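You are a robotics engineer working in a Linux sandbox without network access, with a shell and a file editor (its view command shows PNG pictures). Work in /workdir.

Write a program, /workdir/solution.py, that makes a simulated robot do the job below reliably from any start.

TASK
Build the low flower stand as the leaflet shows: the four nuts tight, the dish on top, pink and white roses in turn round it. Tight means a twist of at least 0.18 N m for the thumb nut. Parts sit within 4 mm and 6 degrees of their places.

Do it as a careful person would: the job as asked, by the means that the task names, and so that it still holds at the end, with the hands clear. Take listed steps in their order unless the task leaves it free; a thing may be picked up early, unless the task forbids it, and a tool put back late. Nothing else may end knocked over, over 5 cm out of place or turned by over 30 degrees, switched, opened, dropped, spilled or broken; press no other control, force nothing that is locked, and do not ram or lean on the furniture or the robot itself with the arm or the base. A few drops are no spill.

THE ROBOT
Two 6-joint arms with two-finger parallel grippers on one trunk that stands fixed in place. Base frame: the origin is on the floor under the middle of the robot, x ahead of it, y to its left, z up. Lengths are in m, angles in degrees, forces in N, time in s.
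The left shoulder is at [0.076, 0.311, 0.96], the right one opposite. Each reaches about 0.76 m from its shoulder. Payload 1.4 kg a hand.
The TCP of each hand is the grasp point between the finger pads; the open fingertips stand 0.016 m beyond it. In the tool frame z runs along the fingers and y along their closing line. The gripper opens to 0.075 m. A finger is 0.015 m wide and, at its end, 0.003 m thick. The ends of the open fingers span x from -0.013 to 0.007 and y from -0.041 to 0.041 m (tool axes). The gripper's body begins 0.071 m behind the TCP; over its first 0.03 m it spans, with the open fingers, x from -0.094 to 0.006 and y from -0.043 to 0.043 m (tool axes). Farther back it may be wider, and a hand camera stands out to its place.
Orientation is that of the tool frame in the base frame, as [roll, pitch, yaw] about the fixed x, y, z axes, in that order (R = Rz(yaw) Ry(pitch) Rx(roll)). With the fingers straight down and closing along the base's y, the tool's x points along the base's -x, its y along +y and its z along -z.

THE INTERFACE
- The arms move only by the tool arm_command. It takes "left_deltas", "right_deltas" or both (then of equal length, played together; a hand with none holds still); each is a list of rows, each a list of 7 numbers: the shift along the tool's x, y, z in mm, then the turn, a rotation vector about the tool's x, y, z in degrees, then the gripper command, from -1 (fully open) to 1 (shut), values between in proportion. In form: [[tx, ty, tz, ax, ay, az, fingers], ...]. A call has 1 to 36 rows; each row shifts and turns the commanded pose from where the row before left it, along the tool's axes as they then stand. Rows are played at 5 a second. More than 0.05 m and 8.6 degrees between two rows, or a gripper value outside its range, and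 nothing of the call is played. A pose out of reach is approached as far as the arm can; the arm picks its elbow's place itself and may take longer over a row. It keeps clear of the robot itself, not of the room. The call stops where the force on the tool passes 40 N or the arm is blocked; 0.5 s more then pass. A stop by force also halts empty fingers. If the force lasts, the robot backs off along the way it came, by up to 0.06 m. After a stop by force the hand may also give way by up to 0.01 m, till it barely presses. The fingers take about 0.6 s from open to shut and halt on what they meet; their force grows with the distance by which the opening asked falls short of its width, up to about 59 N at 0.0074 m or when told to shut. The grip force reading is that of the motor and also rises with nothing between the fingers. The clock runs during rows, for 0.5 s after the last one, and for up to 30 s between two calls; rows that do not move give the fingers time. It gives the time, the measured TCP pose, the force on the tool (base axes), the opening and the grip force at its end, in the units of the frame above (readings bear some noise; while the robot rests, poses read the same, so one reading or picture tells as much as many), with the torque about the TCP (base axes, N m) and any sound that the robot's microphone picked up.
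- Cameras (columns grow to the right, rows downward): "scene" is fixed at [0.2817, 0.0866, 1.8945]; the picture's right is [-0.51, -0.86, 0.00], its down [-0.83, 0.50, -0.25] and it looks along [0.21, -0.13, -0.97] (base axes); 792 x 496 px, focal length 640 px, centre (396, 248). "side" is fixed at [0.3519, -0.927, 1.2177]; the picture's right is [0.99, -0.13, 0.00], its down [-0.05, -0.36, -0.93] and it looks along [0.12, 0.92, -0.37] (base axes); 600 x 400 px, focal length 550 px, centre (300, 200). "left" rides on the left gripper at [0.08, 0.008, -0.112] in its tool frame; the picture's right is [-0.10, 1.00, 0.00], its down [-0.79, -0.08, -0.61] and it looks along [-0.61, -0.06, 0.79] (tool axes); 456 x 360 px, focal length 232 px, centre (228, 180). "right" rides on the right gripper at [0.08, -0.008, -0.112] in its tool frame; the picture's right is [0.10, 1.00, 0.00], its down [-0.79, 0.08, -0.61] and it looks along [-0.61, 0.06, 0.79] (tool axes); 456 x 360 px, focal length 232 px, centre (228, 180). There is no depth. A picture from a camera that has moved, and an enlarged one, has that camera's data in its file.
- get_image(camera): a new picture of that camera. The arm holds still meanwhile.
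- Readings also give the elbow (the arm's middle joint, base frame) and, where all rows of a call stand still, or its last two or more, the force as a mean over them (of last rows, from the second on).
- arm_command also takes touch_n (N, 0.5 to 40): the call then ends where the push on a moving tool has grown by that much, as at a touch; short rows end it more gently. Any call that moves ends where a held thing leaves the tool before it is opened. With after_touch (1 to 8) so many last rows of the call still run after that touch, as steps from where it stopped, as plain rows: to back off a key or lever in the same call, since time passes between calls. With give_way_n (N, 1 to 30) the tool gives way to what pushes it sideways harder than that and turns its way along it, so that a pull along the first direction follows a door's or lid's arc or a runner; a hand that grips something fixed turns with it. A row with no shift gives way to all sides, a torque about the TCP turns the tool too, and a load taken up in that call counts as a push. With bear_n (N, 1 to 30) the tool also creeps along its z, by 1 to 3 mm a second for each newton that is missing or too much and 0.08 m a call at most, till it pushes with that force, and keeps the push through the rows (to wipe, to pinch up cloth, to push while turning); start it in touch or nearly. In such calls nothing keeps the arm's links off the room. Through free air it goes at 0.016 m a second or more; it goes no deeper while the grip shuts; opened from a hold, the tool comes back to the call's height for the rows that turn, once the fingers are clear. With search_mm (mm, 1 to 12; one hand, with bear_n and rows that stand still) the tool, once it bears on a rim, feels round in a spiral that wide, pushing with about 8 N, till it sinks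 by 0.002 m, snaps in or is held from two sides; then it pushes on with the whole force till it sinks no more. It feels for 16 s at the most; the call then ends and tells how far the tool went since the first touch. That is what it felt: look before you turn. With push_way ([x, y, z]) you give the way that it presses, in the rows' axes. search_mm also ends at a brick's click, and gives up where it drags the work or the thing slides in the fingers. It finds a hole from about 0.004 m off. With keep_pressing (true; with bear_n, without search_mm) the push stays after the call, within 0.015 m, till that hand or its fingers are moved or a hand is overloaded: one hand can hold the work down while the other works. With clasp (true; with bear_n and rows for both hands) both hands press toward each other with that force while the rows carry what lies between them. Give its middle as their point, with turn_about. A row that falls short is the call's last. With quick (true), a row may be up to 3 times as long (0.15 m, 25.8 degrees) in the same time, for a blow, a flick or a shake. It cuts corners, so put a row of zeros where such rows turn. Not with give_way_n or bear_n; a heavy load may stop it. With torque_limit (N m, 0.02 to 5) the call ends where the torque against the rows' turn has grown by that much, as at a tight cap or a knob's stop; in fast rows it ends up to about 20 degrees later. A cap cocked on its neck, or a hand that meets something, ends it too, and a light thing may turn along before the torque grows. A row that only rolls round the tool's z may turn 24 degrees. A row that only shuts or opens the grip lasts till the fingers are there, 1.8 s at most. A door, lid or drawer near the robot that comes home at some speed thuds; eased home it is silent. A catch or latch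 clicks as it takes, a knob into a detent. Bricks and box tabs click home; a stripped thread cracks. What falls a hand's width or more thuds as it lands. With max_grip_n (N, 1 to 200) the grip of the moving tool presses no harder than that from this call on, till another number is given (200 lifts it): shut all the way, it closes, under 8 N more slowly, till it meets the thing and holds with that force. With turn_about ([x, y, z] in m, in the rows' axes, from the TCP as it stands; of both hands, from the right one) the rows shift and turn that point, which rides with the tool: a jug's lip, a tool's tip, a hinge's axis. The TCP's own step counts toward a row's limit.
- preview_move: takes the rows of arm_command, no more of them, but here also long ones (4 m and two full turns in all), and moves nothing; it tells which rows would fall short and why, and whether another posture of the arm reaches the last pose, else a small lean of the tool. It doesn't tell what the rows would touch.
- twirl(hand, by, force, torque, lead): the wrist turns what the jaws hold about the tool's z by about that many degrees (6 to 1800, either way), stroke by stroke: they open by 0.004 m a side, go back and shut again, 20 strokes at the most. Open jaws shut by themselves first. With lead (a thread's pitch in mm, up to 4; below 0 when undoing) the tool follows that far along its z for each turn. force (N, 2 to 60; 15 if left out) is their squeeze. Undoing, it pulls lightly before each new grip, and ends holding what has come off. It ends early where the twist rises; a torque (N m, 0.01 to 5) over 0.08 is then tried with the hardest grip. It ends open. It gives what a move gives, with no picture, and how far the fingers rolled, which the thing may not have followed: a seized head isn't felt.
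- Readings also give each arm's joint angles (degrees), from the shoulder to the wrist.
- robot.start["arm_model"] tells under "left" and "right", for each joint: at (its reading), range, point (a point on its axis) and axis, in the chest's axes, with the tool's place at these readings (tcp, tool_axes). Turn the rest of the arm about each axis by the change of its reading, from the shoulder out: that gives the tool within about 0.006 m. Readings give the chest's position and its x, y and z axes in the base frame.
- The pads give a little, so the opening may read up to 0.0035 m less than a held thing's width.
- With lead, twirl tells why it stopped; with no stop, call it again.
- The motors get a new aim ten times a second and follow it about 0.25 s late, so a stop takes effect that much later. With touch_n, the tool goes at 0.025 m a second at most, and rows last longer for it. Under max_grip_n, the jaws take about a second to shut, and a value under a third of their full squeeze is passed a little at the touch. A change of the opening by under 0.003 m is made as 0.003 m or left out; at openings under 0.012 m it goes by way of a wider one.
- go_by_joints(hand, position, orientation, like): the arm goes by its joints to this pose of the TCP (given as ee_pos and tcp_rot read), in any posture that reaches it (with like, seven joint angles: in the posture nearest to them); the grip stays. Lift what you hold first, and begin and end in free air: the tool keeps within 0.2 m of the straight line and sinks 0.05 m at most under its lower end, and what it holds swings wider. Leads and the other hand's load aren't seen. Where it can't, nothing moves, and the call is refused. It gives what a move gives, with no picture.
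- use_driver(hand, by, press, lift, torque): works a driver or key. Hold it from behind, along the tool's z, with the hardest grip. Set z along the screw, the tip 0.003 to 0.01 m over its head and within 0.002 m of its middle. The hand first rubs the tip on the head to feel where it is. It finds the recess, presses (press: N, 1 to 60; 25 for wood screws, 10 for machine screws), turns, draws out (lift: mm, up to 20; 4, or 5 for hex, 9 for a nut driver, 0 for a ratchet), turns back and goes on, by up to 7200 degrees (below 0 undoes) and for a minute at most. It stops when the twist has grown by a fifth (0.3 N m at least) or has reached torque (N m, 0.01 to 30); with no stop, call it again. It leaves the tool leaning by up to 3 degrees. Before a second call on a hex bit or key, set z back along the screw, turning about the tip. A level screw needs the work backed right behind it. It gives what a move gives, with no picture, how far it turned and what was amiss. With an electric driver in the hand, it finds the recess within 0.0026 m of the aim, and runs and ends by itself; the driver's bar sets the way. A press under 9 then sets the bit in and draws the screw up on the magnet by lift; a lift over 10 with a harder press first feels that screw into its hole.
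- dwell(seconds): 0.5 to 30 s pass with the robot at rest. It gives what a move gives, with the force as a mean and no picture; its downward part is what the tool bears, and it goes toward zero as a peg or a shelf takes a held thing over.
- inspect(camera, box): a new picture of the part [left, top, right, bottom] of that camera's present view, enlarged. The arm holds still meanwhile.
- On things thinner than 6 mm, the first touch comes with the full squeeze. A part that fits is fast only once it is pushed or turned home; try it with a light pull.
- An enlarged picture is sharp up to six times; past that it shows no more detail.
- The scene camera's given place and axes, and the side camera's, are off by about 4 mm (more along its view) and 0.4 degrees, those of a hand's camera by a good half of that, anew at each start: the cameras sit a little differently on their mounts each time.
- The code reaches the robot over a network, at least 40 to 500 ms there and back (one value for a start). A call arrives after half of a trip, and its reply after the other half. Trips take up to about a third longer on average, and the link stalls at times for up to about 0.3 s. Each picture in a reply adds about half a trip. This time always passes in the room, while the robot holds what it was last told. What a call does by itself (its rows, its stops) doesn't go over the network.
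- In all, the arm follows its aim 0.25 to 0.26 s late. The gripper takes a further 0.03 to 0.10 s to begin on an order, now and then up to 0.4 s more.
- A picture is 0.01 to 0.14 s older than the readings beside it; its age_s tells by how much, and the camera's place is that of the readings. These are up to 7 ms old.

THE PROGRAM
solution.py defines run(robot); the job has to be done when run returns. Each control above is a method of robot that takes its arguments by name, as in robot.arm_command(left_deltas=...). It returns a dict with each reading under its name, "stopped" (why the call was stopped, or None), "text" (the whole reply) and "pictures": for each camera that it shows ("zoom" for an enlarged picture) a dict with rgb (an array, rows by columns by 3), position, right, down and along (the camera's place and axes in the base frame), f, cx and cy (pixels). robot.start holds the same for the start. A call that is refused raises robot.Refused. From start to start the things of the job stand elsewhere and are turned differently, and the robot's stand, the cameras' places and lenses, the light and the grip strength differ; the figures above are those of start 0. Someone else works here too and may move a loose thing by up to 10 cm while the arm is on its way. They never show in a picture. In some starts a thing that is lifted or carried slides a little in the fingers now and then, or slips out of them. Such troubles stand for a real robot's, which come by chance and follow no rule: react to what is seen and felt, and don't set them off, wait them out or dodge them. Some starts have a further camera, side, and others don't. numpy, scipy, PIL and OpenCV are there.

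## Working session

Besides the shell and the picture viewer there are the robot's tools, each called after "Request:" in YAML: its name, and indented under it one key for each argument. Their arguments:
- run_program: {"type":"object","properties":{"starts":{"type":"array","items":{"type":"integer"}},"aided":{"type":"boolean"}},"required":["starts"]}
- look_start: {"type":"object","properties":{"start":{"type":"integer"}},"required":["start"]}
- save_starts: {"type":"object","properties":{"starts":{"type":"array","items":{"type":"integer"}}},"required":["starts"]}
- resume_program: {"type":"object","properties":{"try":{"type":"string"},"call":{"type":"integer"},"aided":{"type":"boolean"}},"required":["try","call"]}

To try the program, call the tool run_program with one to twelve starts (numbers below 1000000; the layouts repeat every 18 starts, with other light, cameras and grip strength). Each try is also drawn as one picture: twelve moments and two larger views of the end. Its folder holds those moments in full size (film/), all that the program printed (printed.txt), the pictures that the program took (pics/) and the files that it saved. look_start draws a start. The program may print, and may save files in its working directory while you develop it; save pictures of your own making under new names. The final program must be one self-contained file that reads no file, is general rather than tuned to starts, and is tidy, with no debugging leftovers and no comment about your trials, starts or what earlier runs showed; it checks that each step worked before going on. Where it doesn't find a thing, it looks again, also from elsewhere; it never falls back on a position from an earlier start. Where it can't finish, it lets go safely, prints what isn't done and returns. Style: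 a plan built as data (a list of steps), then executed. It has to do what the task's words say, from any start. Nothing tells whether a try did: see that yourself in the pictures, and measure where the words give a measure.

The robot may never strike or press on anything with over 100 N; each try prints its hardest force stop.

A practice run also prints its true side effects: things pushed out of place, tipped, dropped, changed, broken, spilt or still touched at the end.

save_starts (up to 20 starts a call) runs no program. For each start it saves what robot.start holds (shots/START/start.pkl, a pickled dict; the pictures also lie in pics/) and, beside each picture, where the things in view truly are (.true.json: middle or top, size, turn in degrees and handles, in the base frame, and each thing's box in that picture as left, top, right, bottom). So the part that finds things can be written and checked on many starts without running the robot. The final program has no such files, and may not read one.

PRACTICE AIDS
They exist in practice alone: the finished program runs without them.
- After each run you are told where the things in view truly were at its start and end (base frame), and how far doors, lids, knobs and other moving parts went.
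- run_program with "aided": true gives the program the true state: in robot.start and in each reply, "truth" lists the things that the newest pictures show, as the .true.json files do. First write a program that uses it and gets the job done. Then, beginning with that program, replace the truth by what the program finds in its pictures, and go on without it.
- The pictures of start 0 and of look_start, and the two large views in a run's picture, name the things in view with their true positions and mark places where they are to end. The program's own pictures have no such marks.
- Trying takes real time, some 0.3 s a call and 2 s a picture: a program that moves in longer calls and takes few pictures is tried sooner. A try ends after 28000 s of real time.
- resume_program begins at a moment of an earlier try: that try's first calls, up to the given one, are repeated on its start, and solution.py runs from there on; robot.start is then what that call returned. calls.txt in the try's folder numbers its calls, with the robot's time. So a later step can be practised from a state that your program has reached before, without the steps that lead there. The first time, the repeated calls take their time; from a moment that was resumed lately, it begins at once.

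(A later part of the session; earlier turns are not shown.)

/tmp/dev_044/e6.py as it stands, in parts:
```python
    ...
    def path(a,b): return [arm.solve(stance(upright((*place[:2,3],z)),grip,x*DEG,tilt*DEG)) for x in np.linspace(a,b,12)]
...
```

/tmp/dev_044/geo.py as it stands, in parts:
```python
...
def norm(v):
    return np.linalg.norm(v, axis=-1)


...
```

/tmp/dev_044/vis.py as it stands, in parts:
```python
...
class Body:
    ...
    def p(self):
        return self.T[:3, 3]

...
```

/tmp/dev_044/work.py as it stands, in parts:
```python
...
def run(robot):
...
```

```bash
cd /workdir; ls runs/044_start91 runs/044_start91/film; ls runs/044_start91/pics | wc -l; head -c 1500 runs/044_start91/calls.txt; echo; grep -n -i "stop\|force" runs/044_start91/calls.txt | head -10
```

```text
runs/044_start91:
calls.txt
film
film.png
pics
printed.txt
solution.py

runs/044_start91/film:
00_0s.png
01_72s.png
02_219s.png
03_424s.png
04_653s.png
05_902s.png
06_1289s.png
07_1749s.png
08_2064s.png
09_2353s.png
10_2659s.png
11_2795s.png
746
1 0.9 s go_by_joints
2 5.4 s arm_command
3 5.8 s inspect
4 7.0 s go_by_joints
5 11.5 s arm_command
6 11.8 s inspect
7 12.4 s get_image
8 16.2 s inspect
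9 16.8 s inspect
10 17.3 s inspect
11 17.8 s inspect
12 18.3 s inspect
13 18.8 s inspect
14 20.0 s inspect
15 21.4 s go_by_joints
16 28.4 s arm_command
17 28.8 s get_image
18 31.8 s go_by_joints
19 34.9 s arm_command
20 35.2 s get_image
21 37.0 s go_by_joints
22 43.7 s arm_command
23 44.0 s get_image
24 46.7 s go_by_joints
25 49.4 s arm_command
26 49.7 s get_image
27 51.4 s go_by_joints
28 58.3 s arm_command
29 59.4 s go_by_joints
30 66.2 s arm_command
31 66.6 s get_image
32 67.1 s inspect
33 67.8 s inspect
34 68.4 s inspect
35 69.0 s inspect
36 70.8 s arm_command
37 71.9 s go_by_joints
38 78.6 s arm_command
39 79.0 s inspect
40 81.9 s arm_command
41 82.2 s inspect
42 85.0 s arm_command
43 86.5 s arm_command
44 92.9 s arm_command
45 94.0 s go_by_joints
46 98.1 s arm_command
47 99.7 s go_by_joints
48 107.2 s arm_command
49 107.5 s inspect
50 111.6 s arm_command
51 112.3 s inspect
52 113.1 s inspect
53 113.6 s inspect
54 117.9 s arm_command
55 118.2 s inspect
56 118.7 s inspect
57 122.6 s arm_command
58 125.7 s arm_command
59 126.0 s inspect
60 126.5 s inspect
61 133.7 s arm_command
62 135.6 s arm_command
63 135.9 s inspect
64 136.7 s inspect
65 137.2 s inspect
66 141.5 s arm_command
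67 144.6 s arm_command
68 144.9 s inspect
69 145.4 s inspect
70 152.7 s arm_command
71 154.6 s arm_command
72 154.9 s inspect
73 155.8 s inspect
74
```

View /workdir/runs/044_start91/film.png

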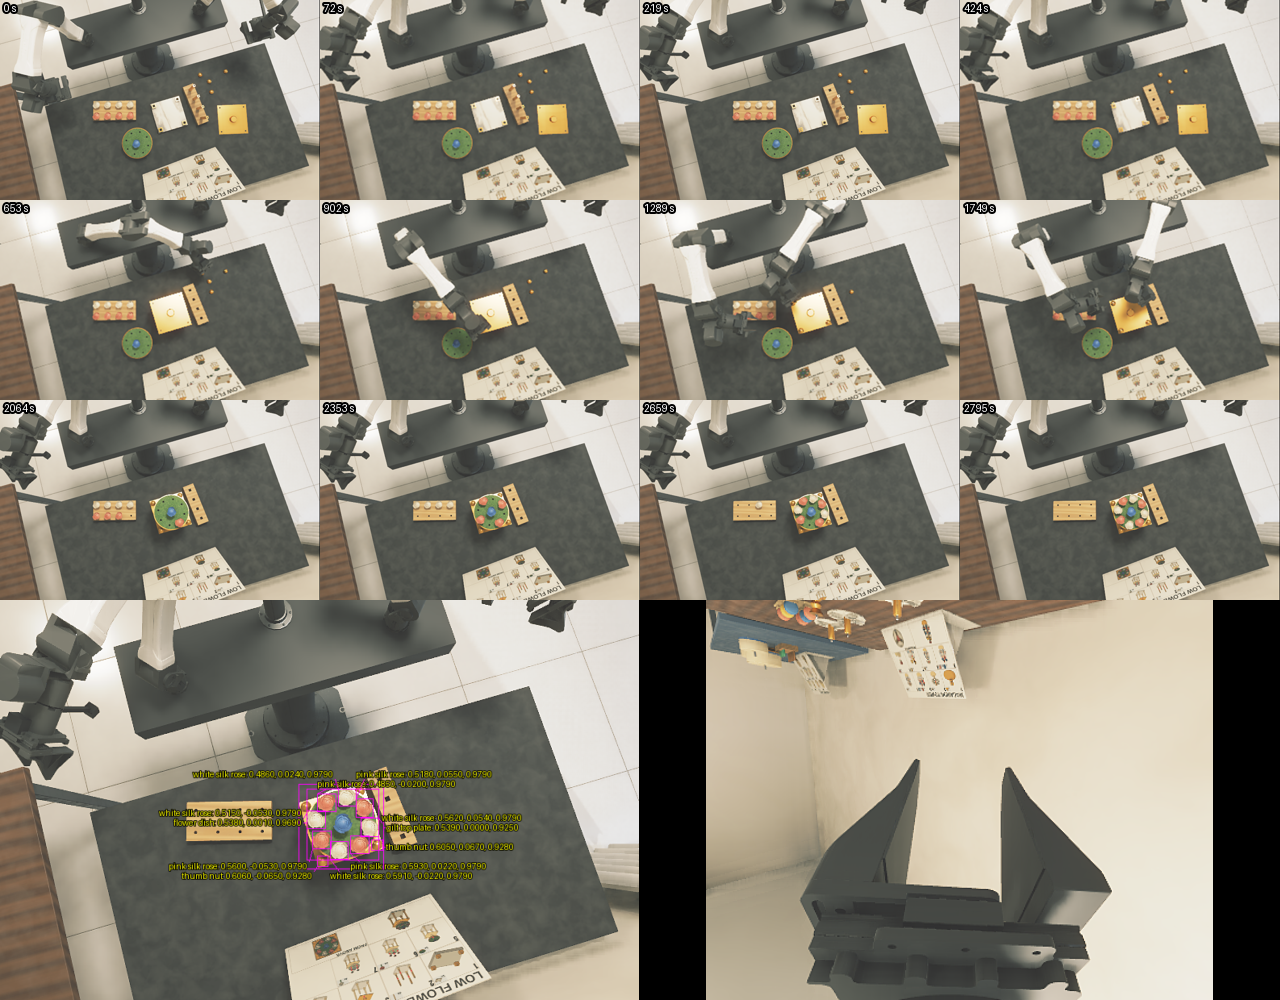

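```bash
cd /workdir; ls runs/044_start91/pics | sort -n | tail -16; ls runs/044_start91/pics | head -3; cat mont.py
```

```text
1217_left.json
1217_left.png
1220_right.json
1220_right.png
1221_zoom.json
1221_zoom.png
1222_zoom.json
1222_zoom.png
1223_zoom.json
1223_zoom.png
1224_zoom.json
1224_zoom.png
1229_scene.json
1229_scene.png
1230_zoom.json
1230_zoom.png
000_left.json
000_left.png
000_right.json
import sys,cv2,numpy as np,os
out,cols,*fs=sys.argv[1:];cols=int(cols);W=int(os.environ.get('W',1300))
ims=[cv2.imread(f) for f in fs];w=W//cols
ims=[cv2.resize(i,(w,int(i.shape[0]*w/i.shape[1])),interpolation=cv2.INTER_AREA) for i in ims]
h=max(i.shape[0] for i in ims);M=np.zeros((h*((len(ims)+cols-1)//cols),w*cols,3),np.uint8)
for k,i in enumerate(ims): M[h*(k//cols):h*(k//cols)+i.shape[0],w*(k%cols):w*(k%cols)+i.shape[1]]=i
cv2.imwrite(out,M)
```

```bash
cd /workdir; python - <<'E'
import glob,os,re,subprocess
fs=[]
for s in range(89,101):
    P=sorted(glob.glob(f'runs/044_start{s}/pics/*.png'),key=lambda p:int(os.path.basename(p).split('_')[0]))
    i=max(k for k,p in enumerate(P) if p.endswith('_scene.png'))
    fs.append(P[i-2:i])
for n,g in enumerate((fs[:6],fs[6:])):
    subprocess.run(['python','mont.py',f'/tmp/end{n}.png','4',*sum(g,[])],env={**os.environ,'W':'1800'})
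E
```

```text
(no output)
```

View /tmp/end0.png

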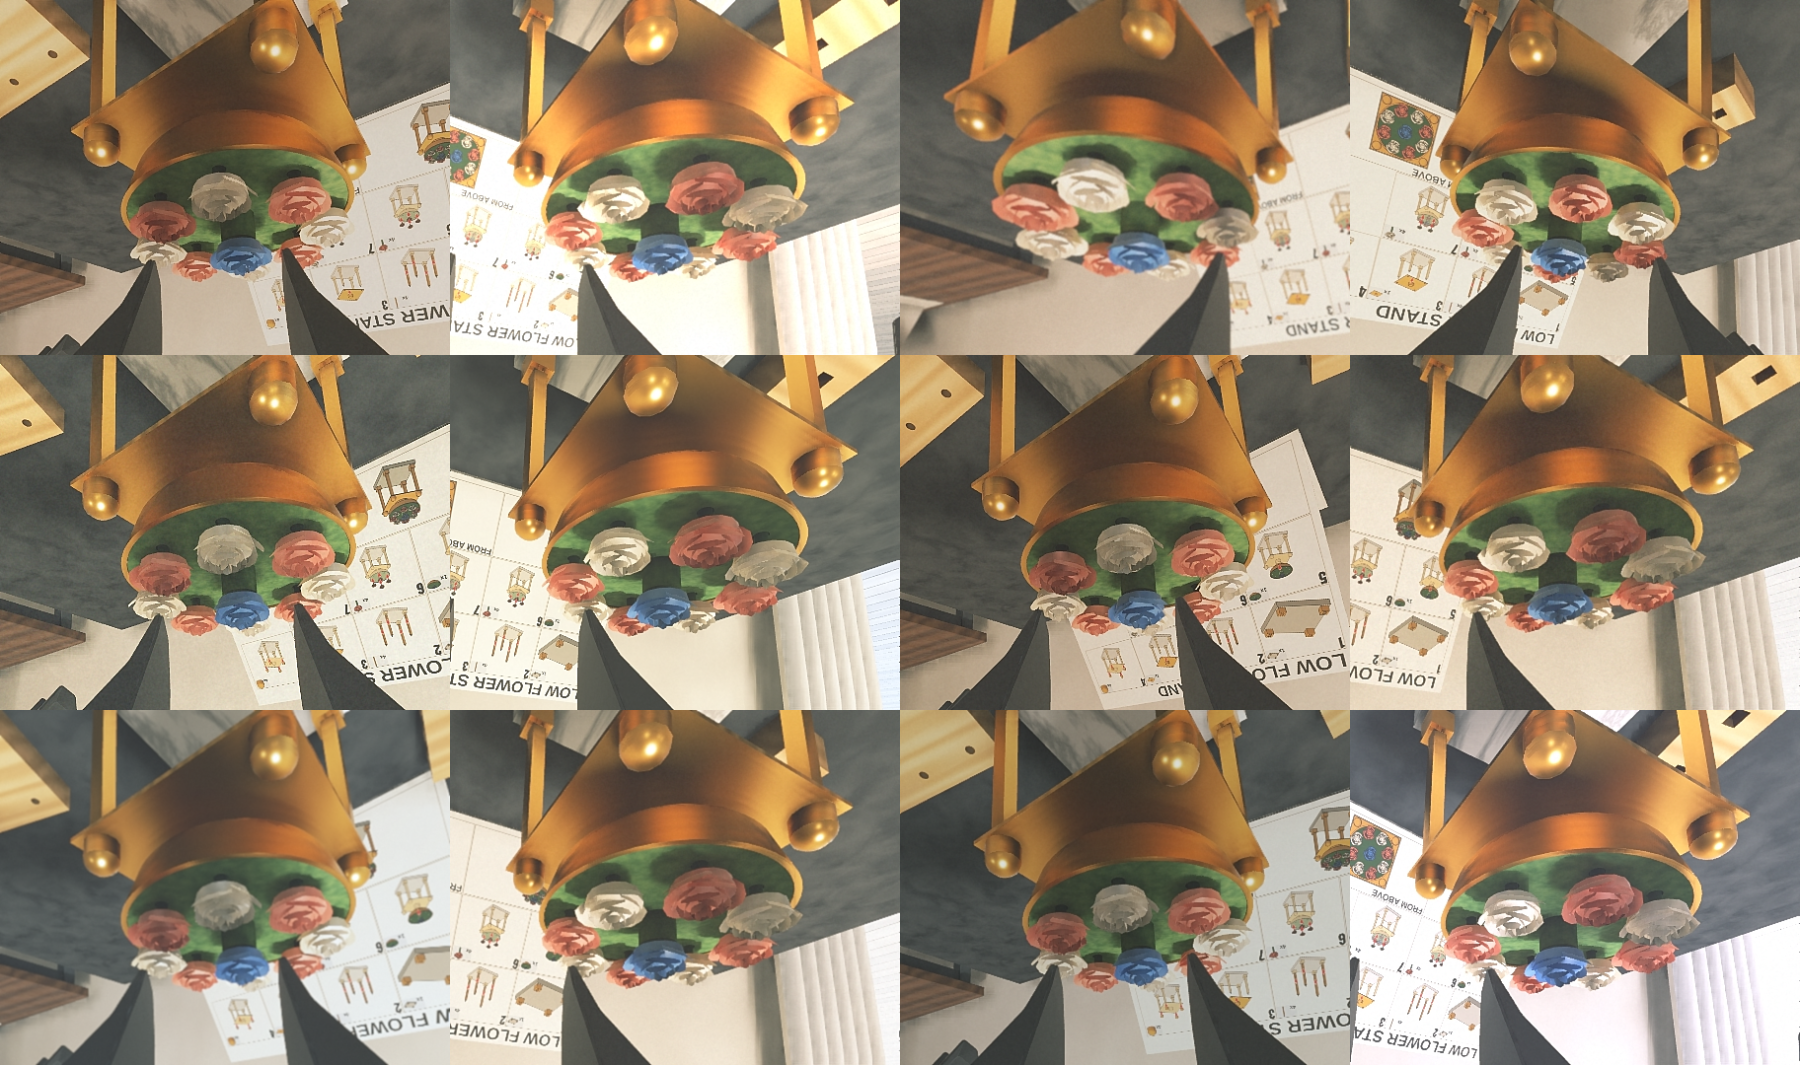

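View /tmp/end1.png

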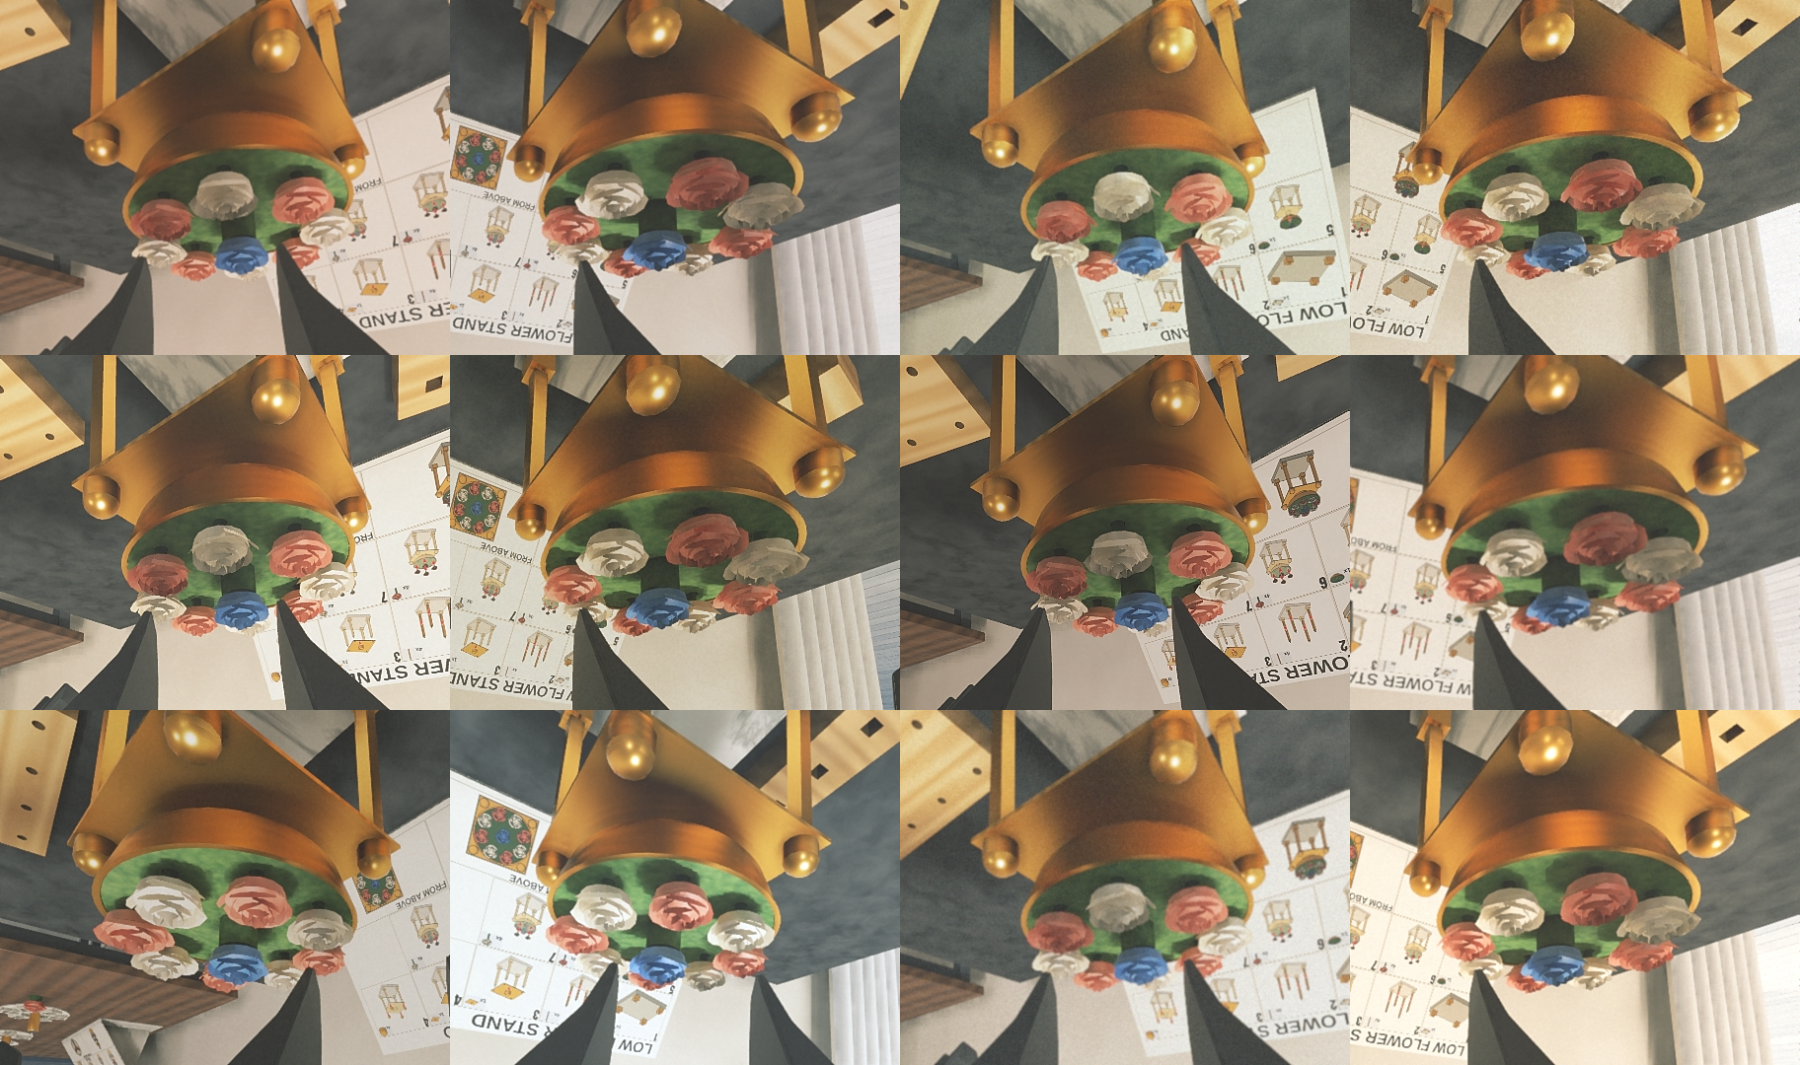

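```bash
cd /workdir; cat > /tmp/meas.py <<'E'
import numpy as np
# start: (base x, plate, dish, dish yaw, roses)
D={89:(.54,(.539,.001),(.538,0),1,[(.592,.023),(.561,.054),(.562,-.053),(.593,-.021),(.486,-.023),(.516,-.054),(.516,.053),(.484,.021)]),
90:(.54,(.54,0),(.54,-.001),-90,[(.594,.023),(.562,.053),(.518,.052),(.486,.021),(.486,-.023),(.518,-.054),(.562,-.053),(.593,-.023)]),
91:(.54,(.539,0),(.538,.001),-91,[(.593,.022),(.562,.054),(.56,-.053),(.591,-.022),(.485,-.02),(.515,-.053),(.518,.055),(.486,.024)]),
92:(.5395,(.539,0),(.539,0),-137,[(.593,.021),(.563,.052),(.56,-.054),(.592,-.023),(.484,-.021),(.515,-.052),(.518,.055),(.486,.024)]),
93:(.54,(.539,-.001),(.538,-.001),-91,[(.592,.021),(.561,.052),(.56,-.054),(.591,-.024),(.485,-.022),(.516,-.054),(.517,.053),(.485,.022)]),
94:(.54,(.539,0),(.539,0),-88,[(.592,.024),(.56,.054),(.563,-.053),(.593,-.021),(.486,-.024),(.519,-.055),(.515,.053),(.485,.021)]),
95:(.5905,(.59,0),(.59,-.001),-91,[(.644,.02),(.614,.053),(.611,-.055),(.567,-.054),(.536,-.021),(.644,-.024),(.569,.054),(.537,.023)]),
96:(.54,(.54,.001),(.539,.001),-45,[(.593,.022),(.562,.054),(.516,.055),(.485,.023),(.486,-.022),(.517,-.053),(.561,-.053),(.593,-.021)]),
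97:(.54,(.54,-.001),(.54,-.001),-89,[(.592,.023),(.562,.052),(.563,-.054),(.593,-.023),(.486,-.024),(.518,-.055),(.517,.052),(.485,.02)]),
98:(.54,(.539,-.001),(.539,-.001),-89,[(.592,.023),(.56,.053),(.562,-.053),(.594,-.022),(.486,-.025),(.519,-.054),(.516,.053),(.486,.019)]),
99:(.54,(.54,0),(.54,0),-90,[(.593,.022),(.563,.053),(.487,-.022),(.517,-.054),(.518,.054),(.487,.022),(.561,-.053),(.594,-.022)]),
100:(.54,(.539,.001),(.538,0),-88,[(.591,.024),(.56,.054),(.562,-.053),(.593,-.02),(.514,.052),(.484,.02),(.485,-.024),(.518,-.053)])}
for s,(bx,pl,d,yaw,R) in D.items():
    R=np.array(R);b=np.array([bx,0])
    def err(c,y):
        a=np.radians(22.5+45*np.arange(8)+y);H=c+.058*np.c_[np.cos(a),np.sin(a)]
        E=np.linalg.norm(R[:,None]-H,axis=2);return E.min(1).max()*1e3,E.argmin(1)
    e1,k=err(np.array(d),yaw);e2,k2=err(b,0)
    print(s,'plate %.1f dish %.1f turn %d | rose to its hole %.1f, to the ideal place on the base %.1f'%(np.hypot(*(pl-b))*1e3,np.hypot(*(d-b))*1e3,(yaw+22)%45-22,e1,e2),'alternate',len(set(k))==8 and len(set(k[::2]%2))==1)
E
python /tmp/meas.py; python - <<'E'
L=[l.split() for l in open('/workdir/runs/044_start91/calls.txt')]
print(set(len(l) for l in L))
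s=''.join({'go_by_joints':'G','arm_command':'a','inspect':'i','get_image':'I'}[l[3]] for l in L)
for k in range(0,len(s),130): print(k+1,L[k][1],s[k:k+130])
E
```

```text
89 plate 1.4 dish 2.0 turn 1 | rose to its hole 1.7, to the ideal place on the base 2.7 alternate True
90 plate 0.0 dish 1.0 turn 0 | rose to its hole 1.9, to the ideal place on the base 1.6 alternate True
91 plate 1.0 dish 2.2 turn -1 | rose to its hole 1.3, to the ideal place on the base 2.9 alternate True
92 plate 0.5 dish 0.5 turn -2 | rose to its hole 1.1, to the ideal place on the base 2.8 alternate True
93 plate 1.4 dish 2.2 turn -1 | rose to its hole 1.2, to the ideal place on the base 3.2 alternate True
94 plate 1.0 dish 1.0 turn 2 | rose to its hole 0.8, to the ideal place on the base 2.9 alternate True
95 plate 0.5 dish 1.1 turn -1 | rose to its hole 1.3, to the ideal place on the base 2.2 alternate True
96 plate 1.0 dish 1.4 turn 0 | rose to its hole 1.3, to the ideal place on the base 2.3 alternate True
97 plate 1.0 dish 1.0 turn 1 | rose to its hole 1.5, to the ideal place on the base 2.6 alternate True
98 plate 1.4 dish 1.4 turn 1 | rose to its hole 1.6, to the ideal place on the base 3.2 alternate True
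99 plate 0.0 dish 0.0 turn 0 | rose to its hole 1.3, to the ideal place on the base 1.3 alternate True
100 plate 1.4 dish 2.0 turn 2 | rose to its hole 1.7, to the ideal place on the base 4.1 alternate True
{4}
1 0.9 GaiGaiIiiiiiiiGaIGaIGaIGaIGaGaIiiiiaGaiaiaaaGaGaiaiiiaiiaaiiaaiiiaaiiaaiiiaiiaaiiiaiiaaaiiaaiiGaaGaIiiiiaGaiaiaaaGaGaiaiiiaiiaiiaa
131 289.0 aiiaaiiGaaGaIiiiiaGaiaiaaaGaGaiaiiiaaaaiiaiiaaaiiaaiiGaaGaIiiiiiaGaiaiaaaaaGaGaiaiiiaiiaaaiiaaiiGaGaIiiiiiaGaiaiaaaaGaGaiiaaaaiiaa
261 586.0 iiaaiiaaiiGaGaIiiiiiaGaaiaiaaaGaGaiiaaaiiaGaaiiaaiiGaaaaaaaaiaaaaaaaaiaaaaaaaaiaaaaaaaaiaaaaaaaaiaaaaaaaaaaaaaaaaaaaaaaaaaaaaaaiGa
391 913.5 IiiiiaGaiaiaaaaaaGaGaiiaiiaaaiiaaiiaaaaaaaiiaGaaGaaGaaaiiaaaaaaaaiiaaaaaaaaiiaaaaaaaaiiaaaaaaaaaaaaaaaaaaaaaiiaaaaaaaaaaiiGaGaIiii
521 1228.5 aGaiaiaaGaaaaGaGaiiaaaaiiaiiaaiiaaaaaaaiiaaaaaaaaiiaaaaaaaaiiaaaaaaaaiiaaaaaaaaaaaaaaaaaiiGaaGaIiiaGaiaiaaaaaaaGaGaiiaaGaiiaaiiaaa
651 1586.7 aaaaiiaaaaaaaaiiaaaaaaaaiiaaaaaaaaaaaaaaaaaaaaaaaaaaaaaaaaaaaaaaaiiGaaaaaaaaGaaaaaaaaGaaaaaaaaaGaaaaaaaaaiiGaaaaaaaaaaaGaaaaaiiGaG
781 1868.9 aIiaGaiaiaaaGaGaiiaaaaiiaaaiiaaiiaaiiGaGaiIiaGaaiaiaaaGaaGaiiiiaaiiaaaiiaaiiGaGaIiaGaiaiaaaGaGaiiiiaaGaaiiaiiaaaiiaaiiGaGaIiaGaiai
911 2174.6 aaaGaGaiiiiaaiiaaiiaaiiaaaiiaaiiGaGaIiaGaiaiaaaaGaGaiiiiaaaiiaaaiiaaaiiaaiiGaGaIiaGaaiaiaaaaaaaGaaGaiiiiaaiiaaaiiaaaiiaaiiGaGaIiaG
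1041 2490.0 aiaiaaaaGaaGaiiiiaaiiaaaiiaaiiGaGaIiaGaiaiaaaaGaGaiiiiaiiaaaiiaaiiGaGaIiaGaiaiaaaGaGaiiiiaaaiiaiiaaaiiaaiiGaGaIiGaIGaIiiiiGaGaIiGG
```

```bash
cd /workdir; sed -n 676,782p runs/044_start91/calls.txt | awk '{printf "%s:%s%s ",$1,$2,substr($4,1,1)}'; echo; python - <<'E'
import glob,os,subprocess
L=[l.split() for l in open('/workdir/runs/044_start91/calls.txt')]
P=sorted(glob.glob('/workdir/runs/044_start91/pics/*.png'),key=lambda p:int(os.path.basename(p).split('_')[0]))
P=[p for p in P if not os.path.basename(p).startswith('000')]
C=[l for l in L if l[3] in('inspect','get_image')]
print(len(P),len(C))
sel=[(c[0],p) for c,p in zip(C,P) if 640<int(c[0])<780]
print([(c,os.path.basename(p)) for c,p in sel])
subprocess.run(['python','mont.py','/tmp/m.png','4',*[p for c,p in sel][-12:]],env={**os.environ,'W':'1700'})
E
```

```text
676:1685.0i 677:1690.4a 678:1695.3a 679:1699.6a 680:1704.5a 681:1708.7a 682:1710.4a 683:1711.4a 684:1712.5a 685:1713.5a 686:1714.5a 687:1715.6a 688:1716.6a 689:1717.7a 690:1718.7a 691:1719.8a 692:1720.8a 693:1722.1a 694:1723.1a 695:1724.2a 696:1725.2a 697:1727.4a 698:1728.5a 699:1730.7a 700:1731.8a 701:1734.1a 702:1735.1a 703:1737.3a 704:1738.4a 705:1742.6a 706:1744.3a 707:1746.5a 708:1747.6a 709:1748.6a 710:1749.7a 711:1750.7a 712:1752.9a 713:1754.0a 714:1756.2a 715:1758.0a 716:1758.3i 717:1758.8i 718:1761.0g 719:1763.6a 720:1765.4a 721:1767.6a 722:1768.7a 723:1769.7a 724:1770.8a 725:1771.8a 726:1773.4a 727:1774.5g 728:1776.9a 729:1778.5a 730:1780.8a 731:1781.8a 732:1782.9a 733:1783.9a 734:1784.9a 735:1786.2a 736:1787.2g 737:1789.8a 738:1791.5a 739:1793.7a 740:1794.7a 741:1795.8a 742:1796.8a 743:1797.8a 744:1800.1a 745:1801.5a 746:1802.5g 747:1805.4a 748:1807.0a 749:1809.3a 750:1810.3a 751:1811.4a 752:1812.4a 753:1813.5a 754:1815.8a 755:1817.6a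 756:1817.9i 757:1818.4i 758:1821.2g 759:1824.2a 760:1825.8a 761:1828.1a 762:1829.1a 763:1831.4a 764:1832.4a 765:1833.4a 766:1834.6a 767:1836.8a 768:1837.8a 769:1839.0a 770:1840.1g 771:1842.7a 772:1844.2a 773:1846.4a 774:1847.7a 775:1850.3a 776:1850.7i 777:1851.2i 778:1853.1g 779:1859.8a 780:1860.9g 781:1868.9a 782:1869.3g 
369 369
[('642', '699_zoom.png'), ('643', '700_zoom.png'), ('646', '703_zoom.png'), ('647', '704_zoom.png'), ('655', '713_zoom.png'), ('656', '714_zoom.png'), ('665', '723_zoom.png'), ('666', '724_zoom.png'), ('675', '734_zoom.png'), ('676', '735_zoom.png'), ('716', '776_zoom.png'), ('717', '777_zoom.png'), ('756', '816_zoom.png'), ('757', '817_zoom.png'), ('776', '837_zoom.png'), ('777', '838_zoom.png')]
```

View /tmp/m.png

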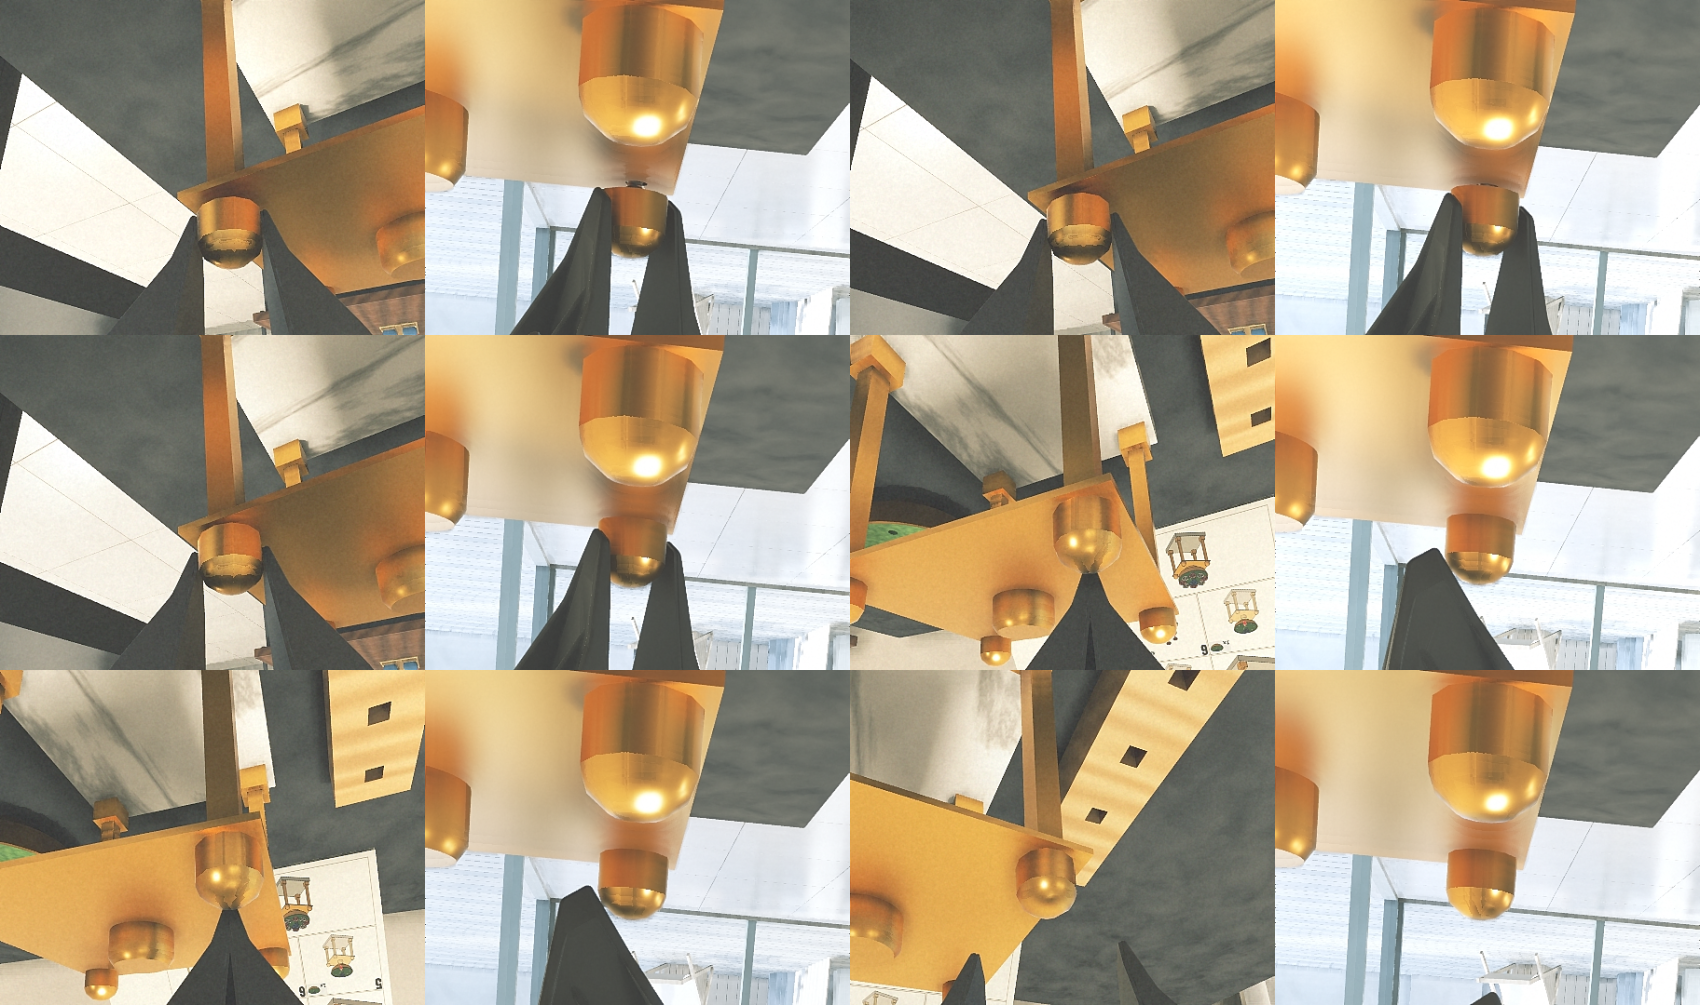

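```bash
cd /workdir; grep -n "def tighten" -A20 dev/work.py; grep -n "LOG" dev/arm.py; for d in runs/042_start* runs/043_start* runs/039_start*; do echo $d $(grep -c -i "stop" $d/log.txt); done | awk '$2>0'; grep -h -i "stop" runs/04[23]_start*/log.txt runs/039_start*/log.txt | cut -c1-260 | head -30
```

```text
571:    def tighten(self, arm, path):
572-        """Turn along the path bit by bit with the hardest grip. Returns whether the twist has shown the nut tight."""
573-        arm.open_to(0, later=True)
574-        twists = []
575-        for q in path[1:]:
576-            if arm.play([q + arm.offset(q)]):
577-                return False
578-            LOG('  twist', arm.wrench, twist_to(arm.pose_at(q), arm.hand.T) / U, arm.opening)
579-            if arm.wrench[5] > TIGHT:
580-                arm.shiver(q, size=1.0, rows=6)
581-                LOG('  shivered', arm.wrench, twist_to(arm.pose_at(q), arm.hand.T) / U)
582-                twists.append(arm.wrench[5])
583-                if max(twists) > TIGHT or sum(twist > FAIRLY_TIGHT for twist in twists) > 1:
584-                    return True
585-        return False
586-
587-    def set_dish(self):
588-        plate, dish = self.room.named("plate")[0], self.room.named("dish")[0]
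589-        place = plate.T @ upright(UP * PLATE_TOP)
590-        points = around(place[:3, 3], 0.075, -0.01, 0.09)
591-        if not self.fitted("dish", place):
185:            LOG('   settle', miss / U)
runs/042_start80 1
runs/042_start82 1
runs/042_start85 1
runs/042_start88 1
runs/043_start53 2
runs/043_start55 1
runs/043_start57 1
runs/043_start58 4
runs/043_start59 1
runs/043_start60 1
runs/043_start62 2
runs/039_start66 1
runs/039_start73 1
runs/039_start75 1
[505 1140]   !! arm_command stopped in row 3 (left hand): the force on the tool passed its limit at 40 N (the readings are from after the stop); the commanded pose is now the measured one {}
[729 1705]   !! arm_command stopped in row 1 (left hand): the held thing left the tool; the commanded pose is now the measured one {}
[296 647]   !! arm_command stopped in row 9 (right hand): the held thing left the tool; the commanded pose is now the measured one {}
[716 1778]   !! arm_command stopped in row 1 (left hand): the held thing left the tool; the commanded pose is now the measured one {}
[226 463]   !! arm_command stopped in row 6 (left hand): the held thing left the tool; the commanded pose is now the measured one {}
[547 1125]   !! arm_command stopped in row 6 (left hand): the held thing left the tool; the commanded pose is now the measured one {}
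[464 1086]   !! arm_command stopped in row 4 (left hand): the held thing left the tool; the commanded pose is now the measured one {}
[654 1408]   !! arm_command stopped in row 7 (right hand): the held thing left the tool; the commanded pose is now the measured one {}
[1071 2440]   !! arm_command stopped in row 7 (left hand): the force on the tool passed its limit at 40 N (the readings are from after the stop); the commanded pose is now the measured one {}
[1073 2443]   !! arm_command stopped in row 8 (left hand): the force on the tool passed its limit at 40 N (the readings are from after the stop); the commanded pose is now the measured one {}
[1074 2444]   !! arm_command stopped in row 3 (left hand): the force on the tool passed its limit at 40 N (the readings are from after the stop); the commanded pose is now the measured one {}
[1076 2447]   !! arm_command stopped in row 3 (left hand): the force on the tool passed its limit at 40 N (the readings are from after the stop); the commanded pose is now the measured one {}
[385 787]   !! arm_command stopped in row 7 (right hand): the held thing left the tool; the commanded pose is now the measured one {}
[492 976]   !! arm_command stopped in row 7 (left hand): the held thing left the tool; the commanded pose is now the measured one {}
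[697 1493]   !! arm_command stopped in row 5 (left hand): the held thing left the tool; the commanded pose is now the measured one {}
[975 2164]   !! arm_command stopped in row 11 (left hand): the held thing left the tool; the commanded pose is now the measured one {}
[696 1573]   !! arm_command stopped in row 4 (right hand): the held thing left the tool; the commanded pose is now the measured one {}
[1018 2854]   !! arm_command stopped in row 8 (right hand): the held thing left the tool; the commanded pose is now the measured one {}
[277 595]   !! arm_command stopped in row 9 (left hand): the held thing left the tool; the commanded pose is now the measured one {'heard': 'thud'}
```

```bash
cd /workdir; grep -n -B32 -A22 "passed its limit" runs/042_start80/log.txt | cut -c1-200; python - <<'E'
import glob,re
import numpy as np
# per nut: number of tightening readings after the first above 0.25
for D in sorted(glob.glob('/workdir/runs/04[23]_start*'))+sorted(glob.glob('/workdir/runs/039_start*')):
    out=[];cur=None
    for l in open(D+'/log.txt'):
        if 'CHECKPOINT' in l:
            if cur: out.append(cur)
            cur=[] if 'nut' in l else None
        elif cur is not None and 'shivered' in l:
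            v=[float(x) for x in re.findall(r'-?\d+\.\d*(?:e-?\d+)?',l.split('shivered')[1])]
            cur.append(v[5])
    print(D[-11:],out)
E
```

```text
681-[483 1101]   twist [-2.8   0.    0.   -0.04  0.11  0.53] [-1.17  0.35 -8.44  1.14  2.14  2.62] 0.0234
682-[484 1103]   shivered [ 3.9  -1.5   2.4   0.06  0.21  0.21] [ 1.77 -0.65 -1.06 -0.16  0.63  1.73]
683-[485 1106] back [-1.22  0.95 -4.02  0.66  0.66 -0.08] [ 0.11  1.32 -1.2   1.17  0.18 -0.05]
684-[486 1108]   twist [-0.1  -2.8   2.3   0.07  0.03  0.63] [ 2.73 -0.38 -0.07 -0.38 -1.43  2.94] 0.0237
685-[487 1110]   shivered [ 0.6  -1.2   1.1  -0.04 -0.08  0.32] [ 1.05  0.7  -3.3  -0.03 -0.84  2.44]
686-[488 1111]   twist [ 1.   -2.9   2.5  -0.02  0.06  0.58] [ 1.19  0.43 -3.54 -0.24 -0.32  3.07] 0.0241
687-[489 1113]   shivered [-1.5   0.4   0.    0.04 -0.13  0.4 ] [ 1.28  0.66 -3.74 -0.13 -0.45  2.34]
688-[492 1116] lock left 133 89 [ 1.67  0.28 -0.75 -0.18 -0.14  0.23]
689-[492 1116]   stand 133 94 [ 0.91  0.18 -0.24 -0.05  0.    0.02]
690-[492 1116] look [('nut', [(74, 63)], array([ 0.42, -0.94, -0.03,  0.3 , -0.63,  0.  ]))]
691-[492 1116] height [ 0.42 -0.94  0.15  0.29 -0.63] 74 63
692-[492 1116] DONE nut 2 270
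693-[492 1116] CHECKPOINT nut 3
694-[493 1118] route left 0 0 [22.96 30.  ]
695-[496 1124]   closer rose rack 239 290 [ 0. -0. -0. -0.  0. -0.]
696-[498 1124] option nut left 0.6 [0.44 0.25 0.74] 0 to [ 0.47 -0.08  0.92] (5, 42, 50)
697-[500 1130] route left 0 0 [30. 30.]
698-[502 1135] lock left 262 229 [ 0.27  0.19  0.4  -0.21 -0.05  0.09]
699-[502 1135]   stand 56 55 [-0.18  0.15 -0.5   0.03  0.04 -0.  ]
700-[502 1135] look [('nut', [(43, 31)], array([ 1.06,  0.41,  0.  , -0.  , -0.  ,  0.  ]))]
701-[504 1138] lock left 164 120 [ 0.24 -0.65 -0.25  0.07  0.08 -0.08]
702-[504 1138]   stand 28 26 [-0.04 -0.06 -0.25  0.03  0.02 -0.  ]
703-[504 1138] look [('nut', [(41, 24)], array([-0.59,  0.  , -0.  , -0.  , -0.  ,  0.  ]))]
704-[505 1140]   text arm_command clock: 1140.2
705-left_ee_pos: [0.436, 0.2633, 0.7463]
706-left_tcp_rot: [178.2, 46.2, -178.6]
707-left_contact_force: [-0.6, -0.4, 1.1]
708-left_ft_torque: [-0.03, -0.01, -0.02]
709-left_opening: 0.0421
710-left_gripper_force: 0.1
711-left_joint angles: [8.8, 31.7, 0.0, 143.9, -41.2, 99.2, 7.1]
712-left_elbow: [0.2169, 0.276, 1.1
713:[505 1140]   !! arm_command stopped in row 3 (left hand): the force on the tool passed its limit at 40 N (the readings are from after the stop); the commanded pose is now the measured one {}
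714-[505 1140]    settle [ 3.65 -0.16  2.31 -0.33 -1.24 -0.33]
715-[506 1143]    settle [ 2.15 -0.82  2.77 -0.14 -1.04 -0.41]
716-[507 1146]    settle [-1.2  -0.51  2.54  0.01 -0.22 -0.19]
717-[508 1149]    settle [-1.31 -0.41  2.44 -0.07 -0.21 -0.06]
718-[509 1152] settle miss [-0.94 -0.41  2.46 -0.14 -0.31  0.06] [ 0.02  0.06 -0.12  0.05 -0.06 -0.05]
719-[510 1153] shut 0.0248 15.3 [-1.05 -0.93  2.47 -0.14 -0.31 -0.04]
720-[511 1155] lifted 0.0246 21.3
721-[512 1156] route left 0.12 0.04 [25.48 14.98]
722-[513 1163] watch -0.29 2.35
723-[513 1163] route right 0 0 [30. 30.]
724-[514 1165] route right 0 0 [30. 30.]
725-[517 1171] lock left 419 301 [-1.02 -0.92 -2.38  0.05  0.27 -0.16]
726-[517 1171]   stand 329 244 [ 0.43 -0.29 -0.34  0.21  0.04 -0.21]
727-[517 1171] lock right 243 209 [ 2.56  0.14  0.89  0.   -0.02 -0.09]
728-[517 1171]   stand 210 179 [ 0.19  0.01 -0.02  0.    0.03  0.04]
729-[517 1171]   hold nut [0.64 0.66 0.65] [0. 0. 0. 0. 0. 0.]
730-[517 1171] look [('nut', [(55, 30), (32, 29)], array([-0.58,  1.98,  0.44,  2.36,  0.34,  0.01]))]
731-[518 1175]    settle [-0.94  0.69 -0.48  0.19  0.12 -0.2 ]
732-[519 1178]    settle [ 0.29  0.34  1.23  0.05 -0.08  0.06]
733-[521 1178] lock left 294 216 [ 0.21 -0.43  0.4  -0.02 -0.06 -0.05]
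734-[521 1178]   stand 228 162 [ 0.07  0.04  0.   -0.06 -0.04 -0.01]
735-[521 1178] lock right 206 164 [ 0.13  0.34  0.14  0.01 -0.04  0.03]
042_start77 [[0.35], [0.15, 0.21, 0.17, 0.24, 0.16, 0.26, 0.3], [0.27, 0.32], [0.18, 0.23, 0.16, 0.27, 0.14, 0.17, 0.14, 0.27, 0.28]]
042_start78 [[0.21, 0.36], [0.21, 0.29, 0.33], [0.16, 0.22, 0.32, 0.26], [0.24, 0.28, 0.27]]
042_start79 [[0.25, 0.37], [0.17, 0.26, 0.22, 0.24, 0.28, 0.44], [0.22, 0.21, 0.19, 0.27, 0.35], [0.13, 0.22, 0.25, 0.37]]
042_start80 [[0.26, 0.43], [0.14, 0.2, 0.21, 0.32, 0.4], [0.17, 0.22, 0.31, 0.27], [0.2, 0.24, 0.37]]
042_start81 [[0.29, 0.3], [0.16, 0.27, 0.33], [0.18, 0.23, 0.38], [0.29, 0.39]]
042_start82 [[0.27, 0.34], [0.12, 0.16, 0.15, 0.2, 0.21, 0.24, 0.32, 0.29], [0.13, 0.16, 0.18, 0.27, 0.27], [0.19, 0.17, 0.16, 0.1, 0.2, 0.25, 0.23, 0.24, 0.33, 0.23, 0.21, 0.21, 0.27]]
042_start83 [[0.31, 0.39], [0.15, 0.14, 0.11, 0.21, 0.25, 0.34], [0.25, 0.29, 0.3], [0.26, 0.31]]
042_start84 [[0.18, 0.28, 0.31, 0.41], [0.18, 0.36], [0.2, 0.31, 0.31], [0.19, 0.25, 0.3, 0.2, 0.26]]
042_start85 [[0.29, 0.28], [0.19, 0.22, 0.25, 0.14, 0.27, 0.23, 0.32, 0.43], [0.16, 0.25, 0.31, 0.38], [0.18, 0.27, 0.25, 0.43]]
042_start86 [[0.23, 0.44], [0.21, 0.26, 0.36], [0.12, 0.13, 0.19, 0.31, 0.32], [0.22, 0.23, 0.38]]
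042_start87 [[0.26, 0.31], [0.16, 0.25, 0.27, 0.22, 0.3], [0.18, 0.21, 0.29, 0.33], [0.27, 0.27]]
042_start88 [[0.23, 0.31, 0.33], [0.25, 0.24, 0.25, 0.19, 0.32, 0.25, 0.29], [0.3, 0.25, 0.28], [0.22, 0.26, 0.24, 0.26, 0.37]]
043_start53 []
043_start54 []
043_start55 []
043_start56 []
043_start57 []
043_start58 []
043_start59 []
043_start60 []
043_start61 []
043_start62 []
039_start65 [[0.15, 0.23, 0.29, 0.35], [0.23, 0.28, 0.39], [0.14, 0.24, 0.16, 0.2, 0.15, 0.32, 0.33], [0.17, 0.29, 0.34]]
039_start66 [[0.27, 0.39], [0.12, 0.21, 0.18, 0.23, 0.27, 0.43], [0.17, 0.29, 0.29], [0.2, 0.21, 0.27, 0.31]]
039_start67 [[0.33, 0.4], [0.24, 0.19, 0.19, 0.39], [0.23, 0.22, 0.32, 0.31], [0.08, 0.31, 0.27]]
039_start68 [[0.3, 0.44], [0.32, 0.41], [0.15, 0.18, 0.19, 0.19, 0.33, 0.26], [0.23, 0.19, 0.35]]
039_start69 [[0.26, 0.32], [0.21, 0.21, 0.21, 0.29, 0.37], [0.17, 0.25, 0.2, 0.21, 0.24, 0.39], [0.22, 0.29, 0.29]]
039_start70 []
039_start71 [[0.25, 0.28, 0.4], [0.25, 0.21, 0.27, 0.27, 0.26], [0.16, 0.3, 0.16, 0.23, 0.24, 0.24, 0.19, 0.23, 0.38], [0.26, 0.28]]
039_start72 [[0.24, 0.29, 0.29], [0.25, 0.29, 0.32, 0.46], [0.07, 0.33, 0.28], [0.17, 0.22, 0.31, 0.35]]
039_start73 [[0.33, 0.34], [0.15, 0.18, 0.19, 0.2, 0.31, 0.27], [0.13, 0.33, 0.33], [0.25, 0.34]]
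039_start74 [[0.34], [0.23, 0.37], [0.23, 0.2, 0.28, 0.19, 0.27, 0.23, 0.27], [0.29, 0.43]]
039_start75 [[0.24, 0.32, 0.4], [0.18, 0.3, 0.26], [0.21, 0.24, 0.32, 0.37], [0.19, 0.23, 0.31, 0.27]]
039_start76 [[0.23, 0.34], [0.22, 0.21, 0.24, 0.27, 0.23, 0.28, 0.27], [0.22, 0.3, 0.21, 0.15, 0.12, 0.2, 0.24, 0.3, 0.34], [0.13, 0.21, 0.18, 0.34]]
```

```bash
cd /workdir; cmp solution.py /tmp/final_044.py && cp solution.py final_044.py; cat dev/e10.py; cat mk.sh; ./mk.sh work.py e10.py
```

```text
def run(robot):
    robot=Counted(robot);WALL()
    go(Builder(Room(robot)),PLAN)
#!/bin/bash
cd /workdir/dev; cat geo.py vis.py chain.py parts.py find.py arm.py room.py dbg.py "$@" > ../solution.py
```

Request:
run_program:
  starts: [91]
  aided: true

```text
start 91: the program ran to its end; ended at 2848 s after 1192 calls; force stops 0; side effects: none; picture: runs/045_start91/film.png
truly, at the start (base frame, m): gilt post middle [0.608, 0.16, 0.84], turned -85.0 degrees; gilt post middle [0.555, 0.155, 0.84], turned -85.0 degrees; gilt post middle [0.501, 0.151, 0.84], turned -85.0 degrees; gilt post middle [0.447, 0.146, 0.84], turned -85.0 degrees; gilt top plate middle [0.664, 0.331, 0.751], turned -104.0 degrees; flower dish middle [0.637, -0.203, 0.792], turned -97.0 degrees; pink silk rose middle [0.489, -0.199, 0.776], turned -105.0 degrees; white silk rose middle [0.431, -0.183, 0.776], turned -105.0 degrees; pink silk rose middle [0.473, -0.257, 0.776], turned -105.0 degrees; white silk rose middle [0.415, -0.241, 0.776], turned -105.0 degrees; pink silk rose middle [0.457, -0.314, 0.776], turned -105.0 degrees; white silk rose middle [0.399, -0.298, 0.776], turned -105.0 degrees; pink silk rose middle [0.441, -0.372, 0.776], turned -105.0 degrees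; white silk rose middle [0.383, -0.356, 0.776], turned -105.0 degrees; thumb nut middle [0.376, 0.232, 0.751], turned -104.0 degrees; thumb nut middle [0.398, 0.376, 0.751], turned -85.0 degrees
truly, at the end (base frame, m): gilt post middle [0.474, 0.066, 0.836], turned -92.0 degrees; gilt post middle [0.474, -0.066, 0.836], turned -91.0 degrees; gilt post middle [0.606, 0.066, 0.836], turned -92.0 degrees; gilt post middle [0.606, -0.065, 0.836], turned -91.0 degrees; gilt top plate middle [0.539, 0.0, 0.925], turned -180.0 degrees; flower dish middle [0.539, 0.0, 0.969], turned -88.0 degrees; pink silk rose middle [0.592, 0.023, 0.979], turned -141.0 degrees; white silk rose middle [0.56, 0.054, 0.979], turned -50.0 degrees; pink silk rose middle [0.562, -0.053, 0.979], turned -118.0 degrees; white silk rose middle [0.593, -0.02, 0.979], turned -119.0 degrees; pink silk rose middle [0.486, -0.024, 0.979], turned -149.0 degrees; white silk rose middle [0.519, -0.054, 0.979], turned 159.0 degrees; pink silk rose middle [0.514, 0.052, 0.979], turned -74.0 degrees; white silk rose middle [0.485, 0.021, 0.979], turned 53.0 degrees; thumb nut middle [0.606, -0.065, 0.928], turned -80.0 degrees; thumb nut middle [0.606, 0.066, 0.928], turned -145.0 degrees
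Trouble: the nut does not come to rest over its place
```

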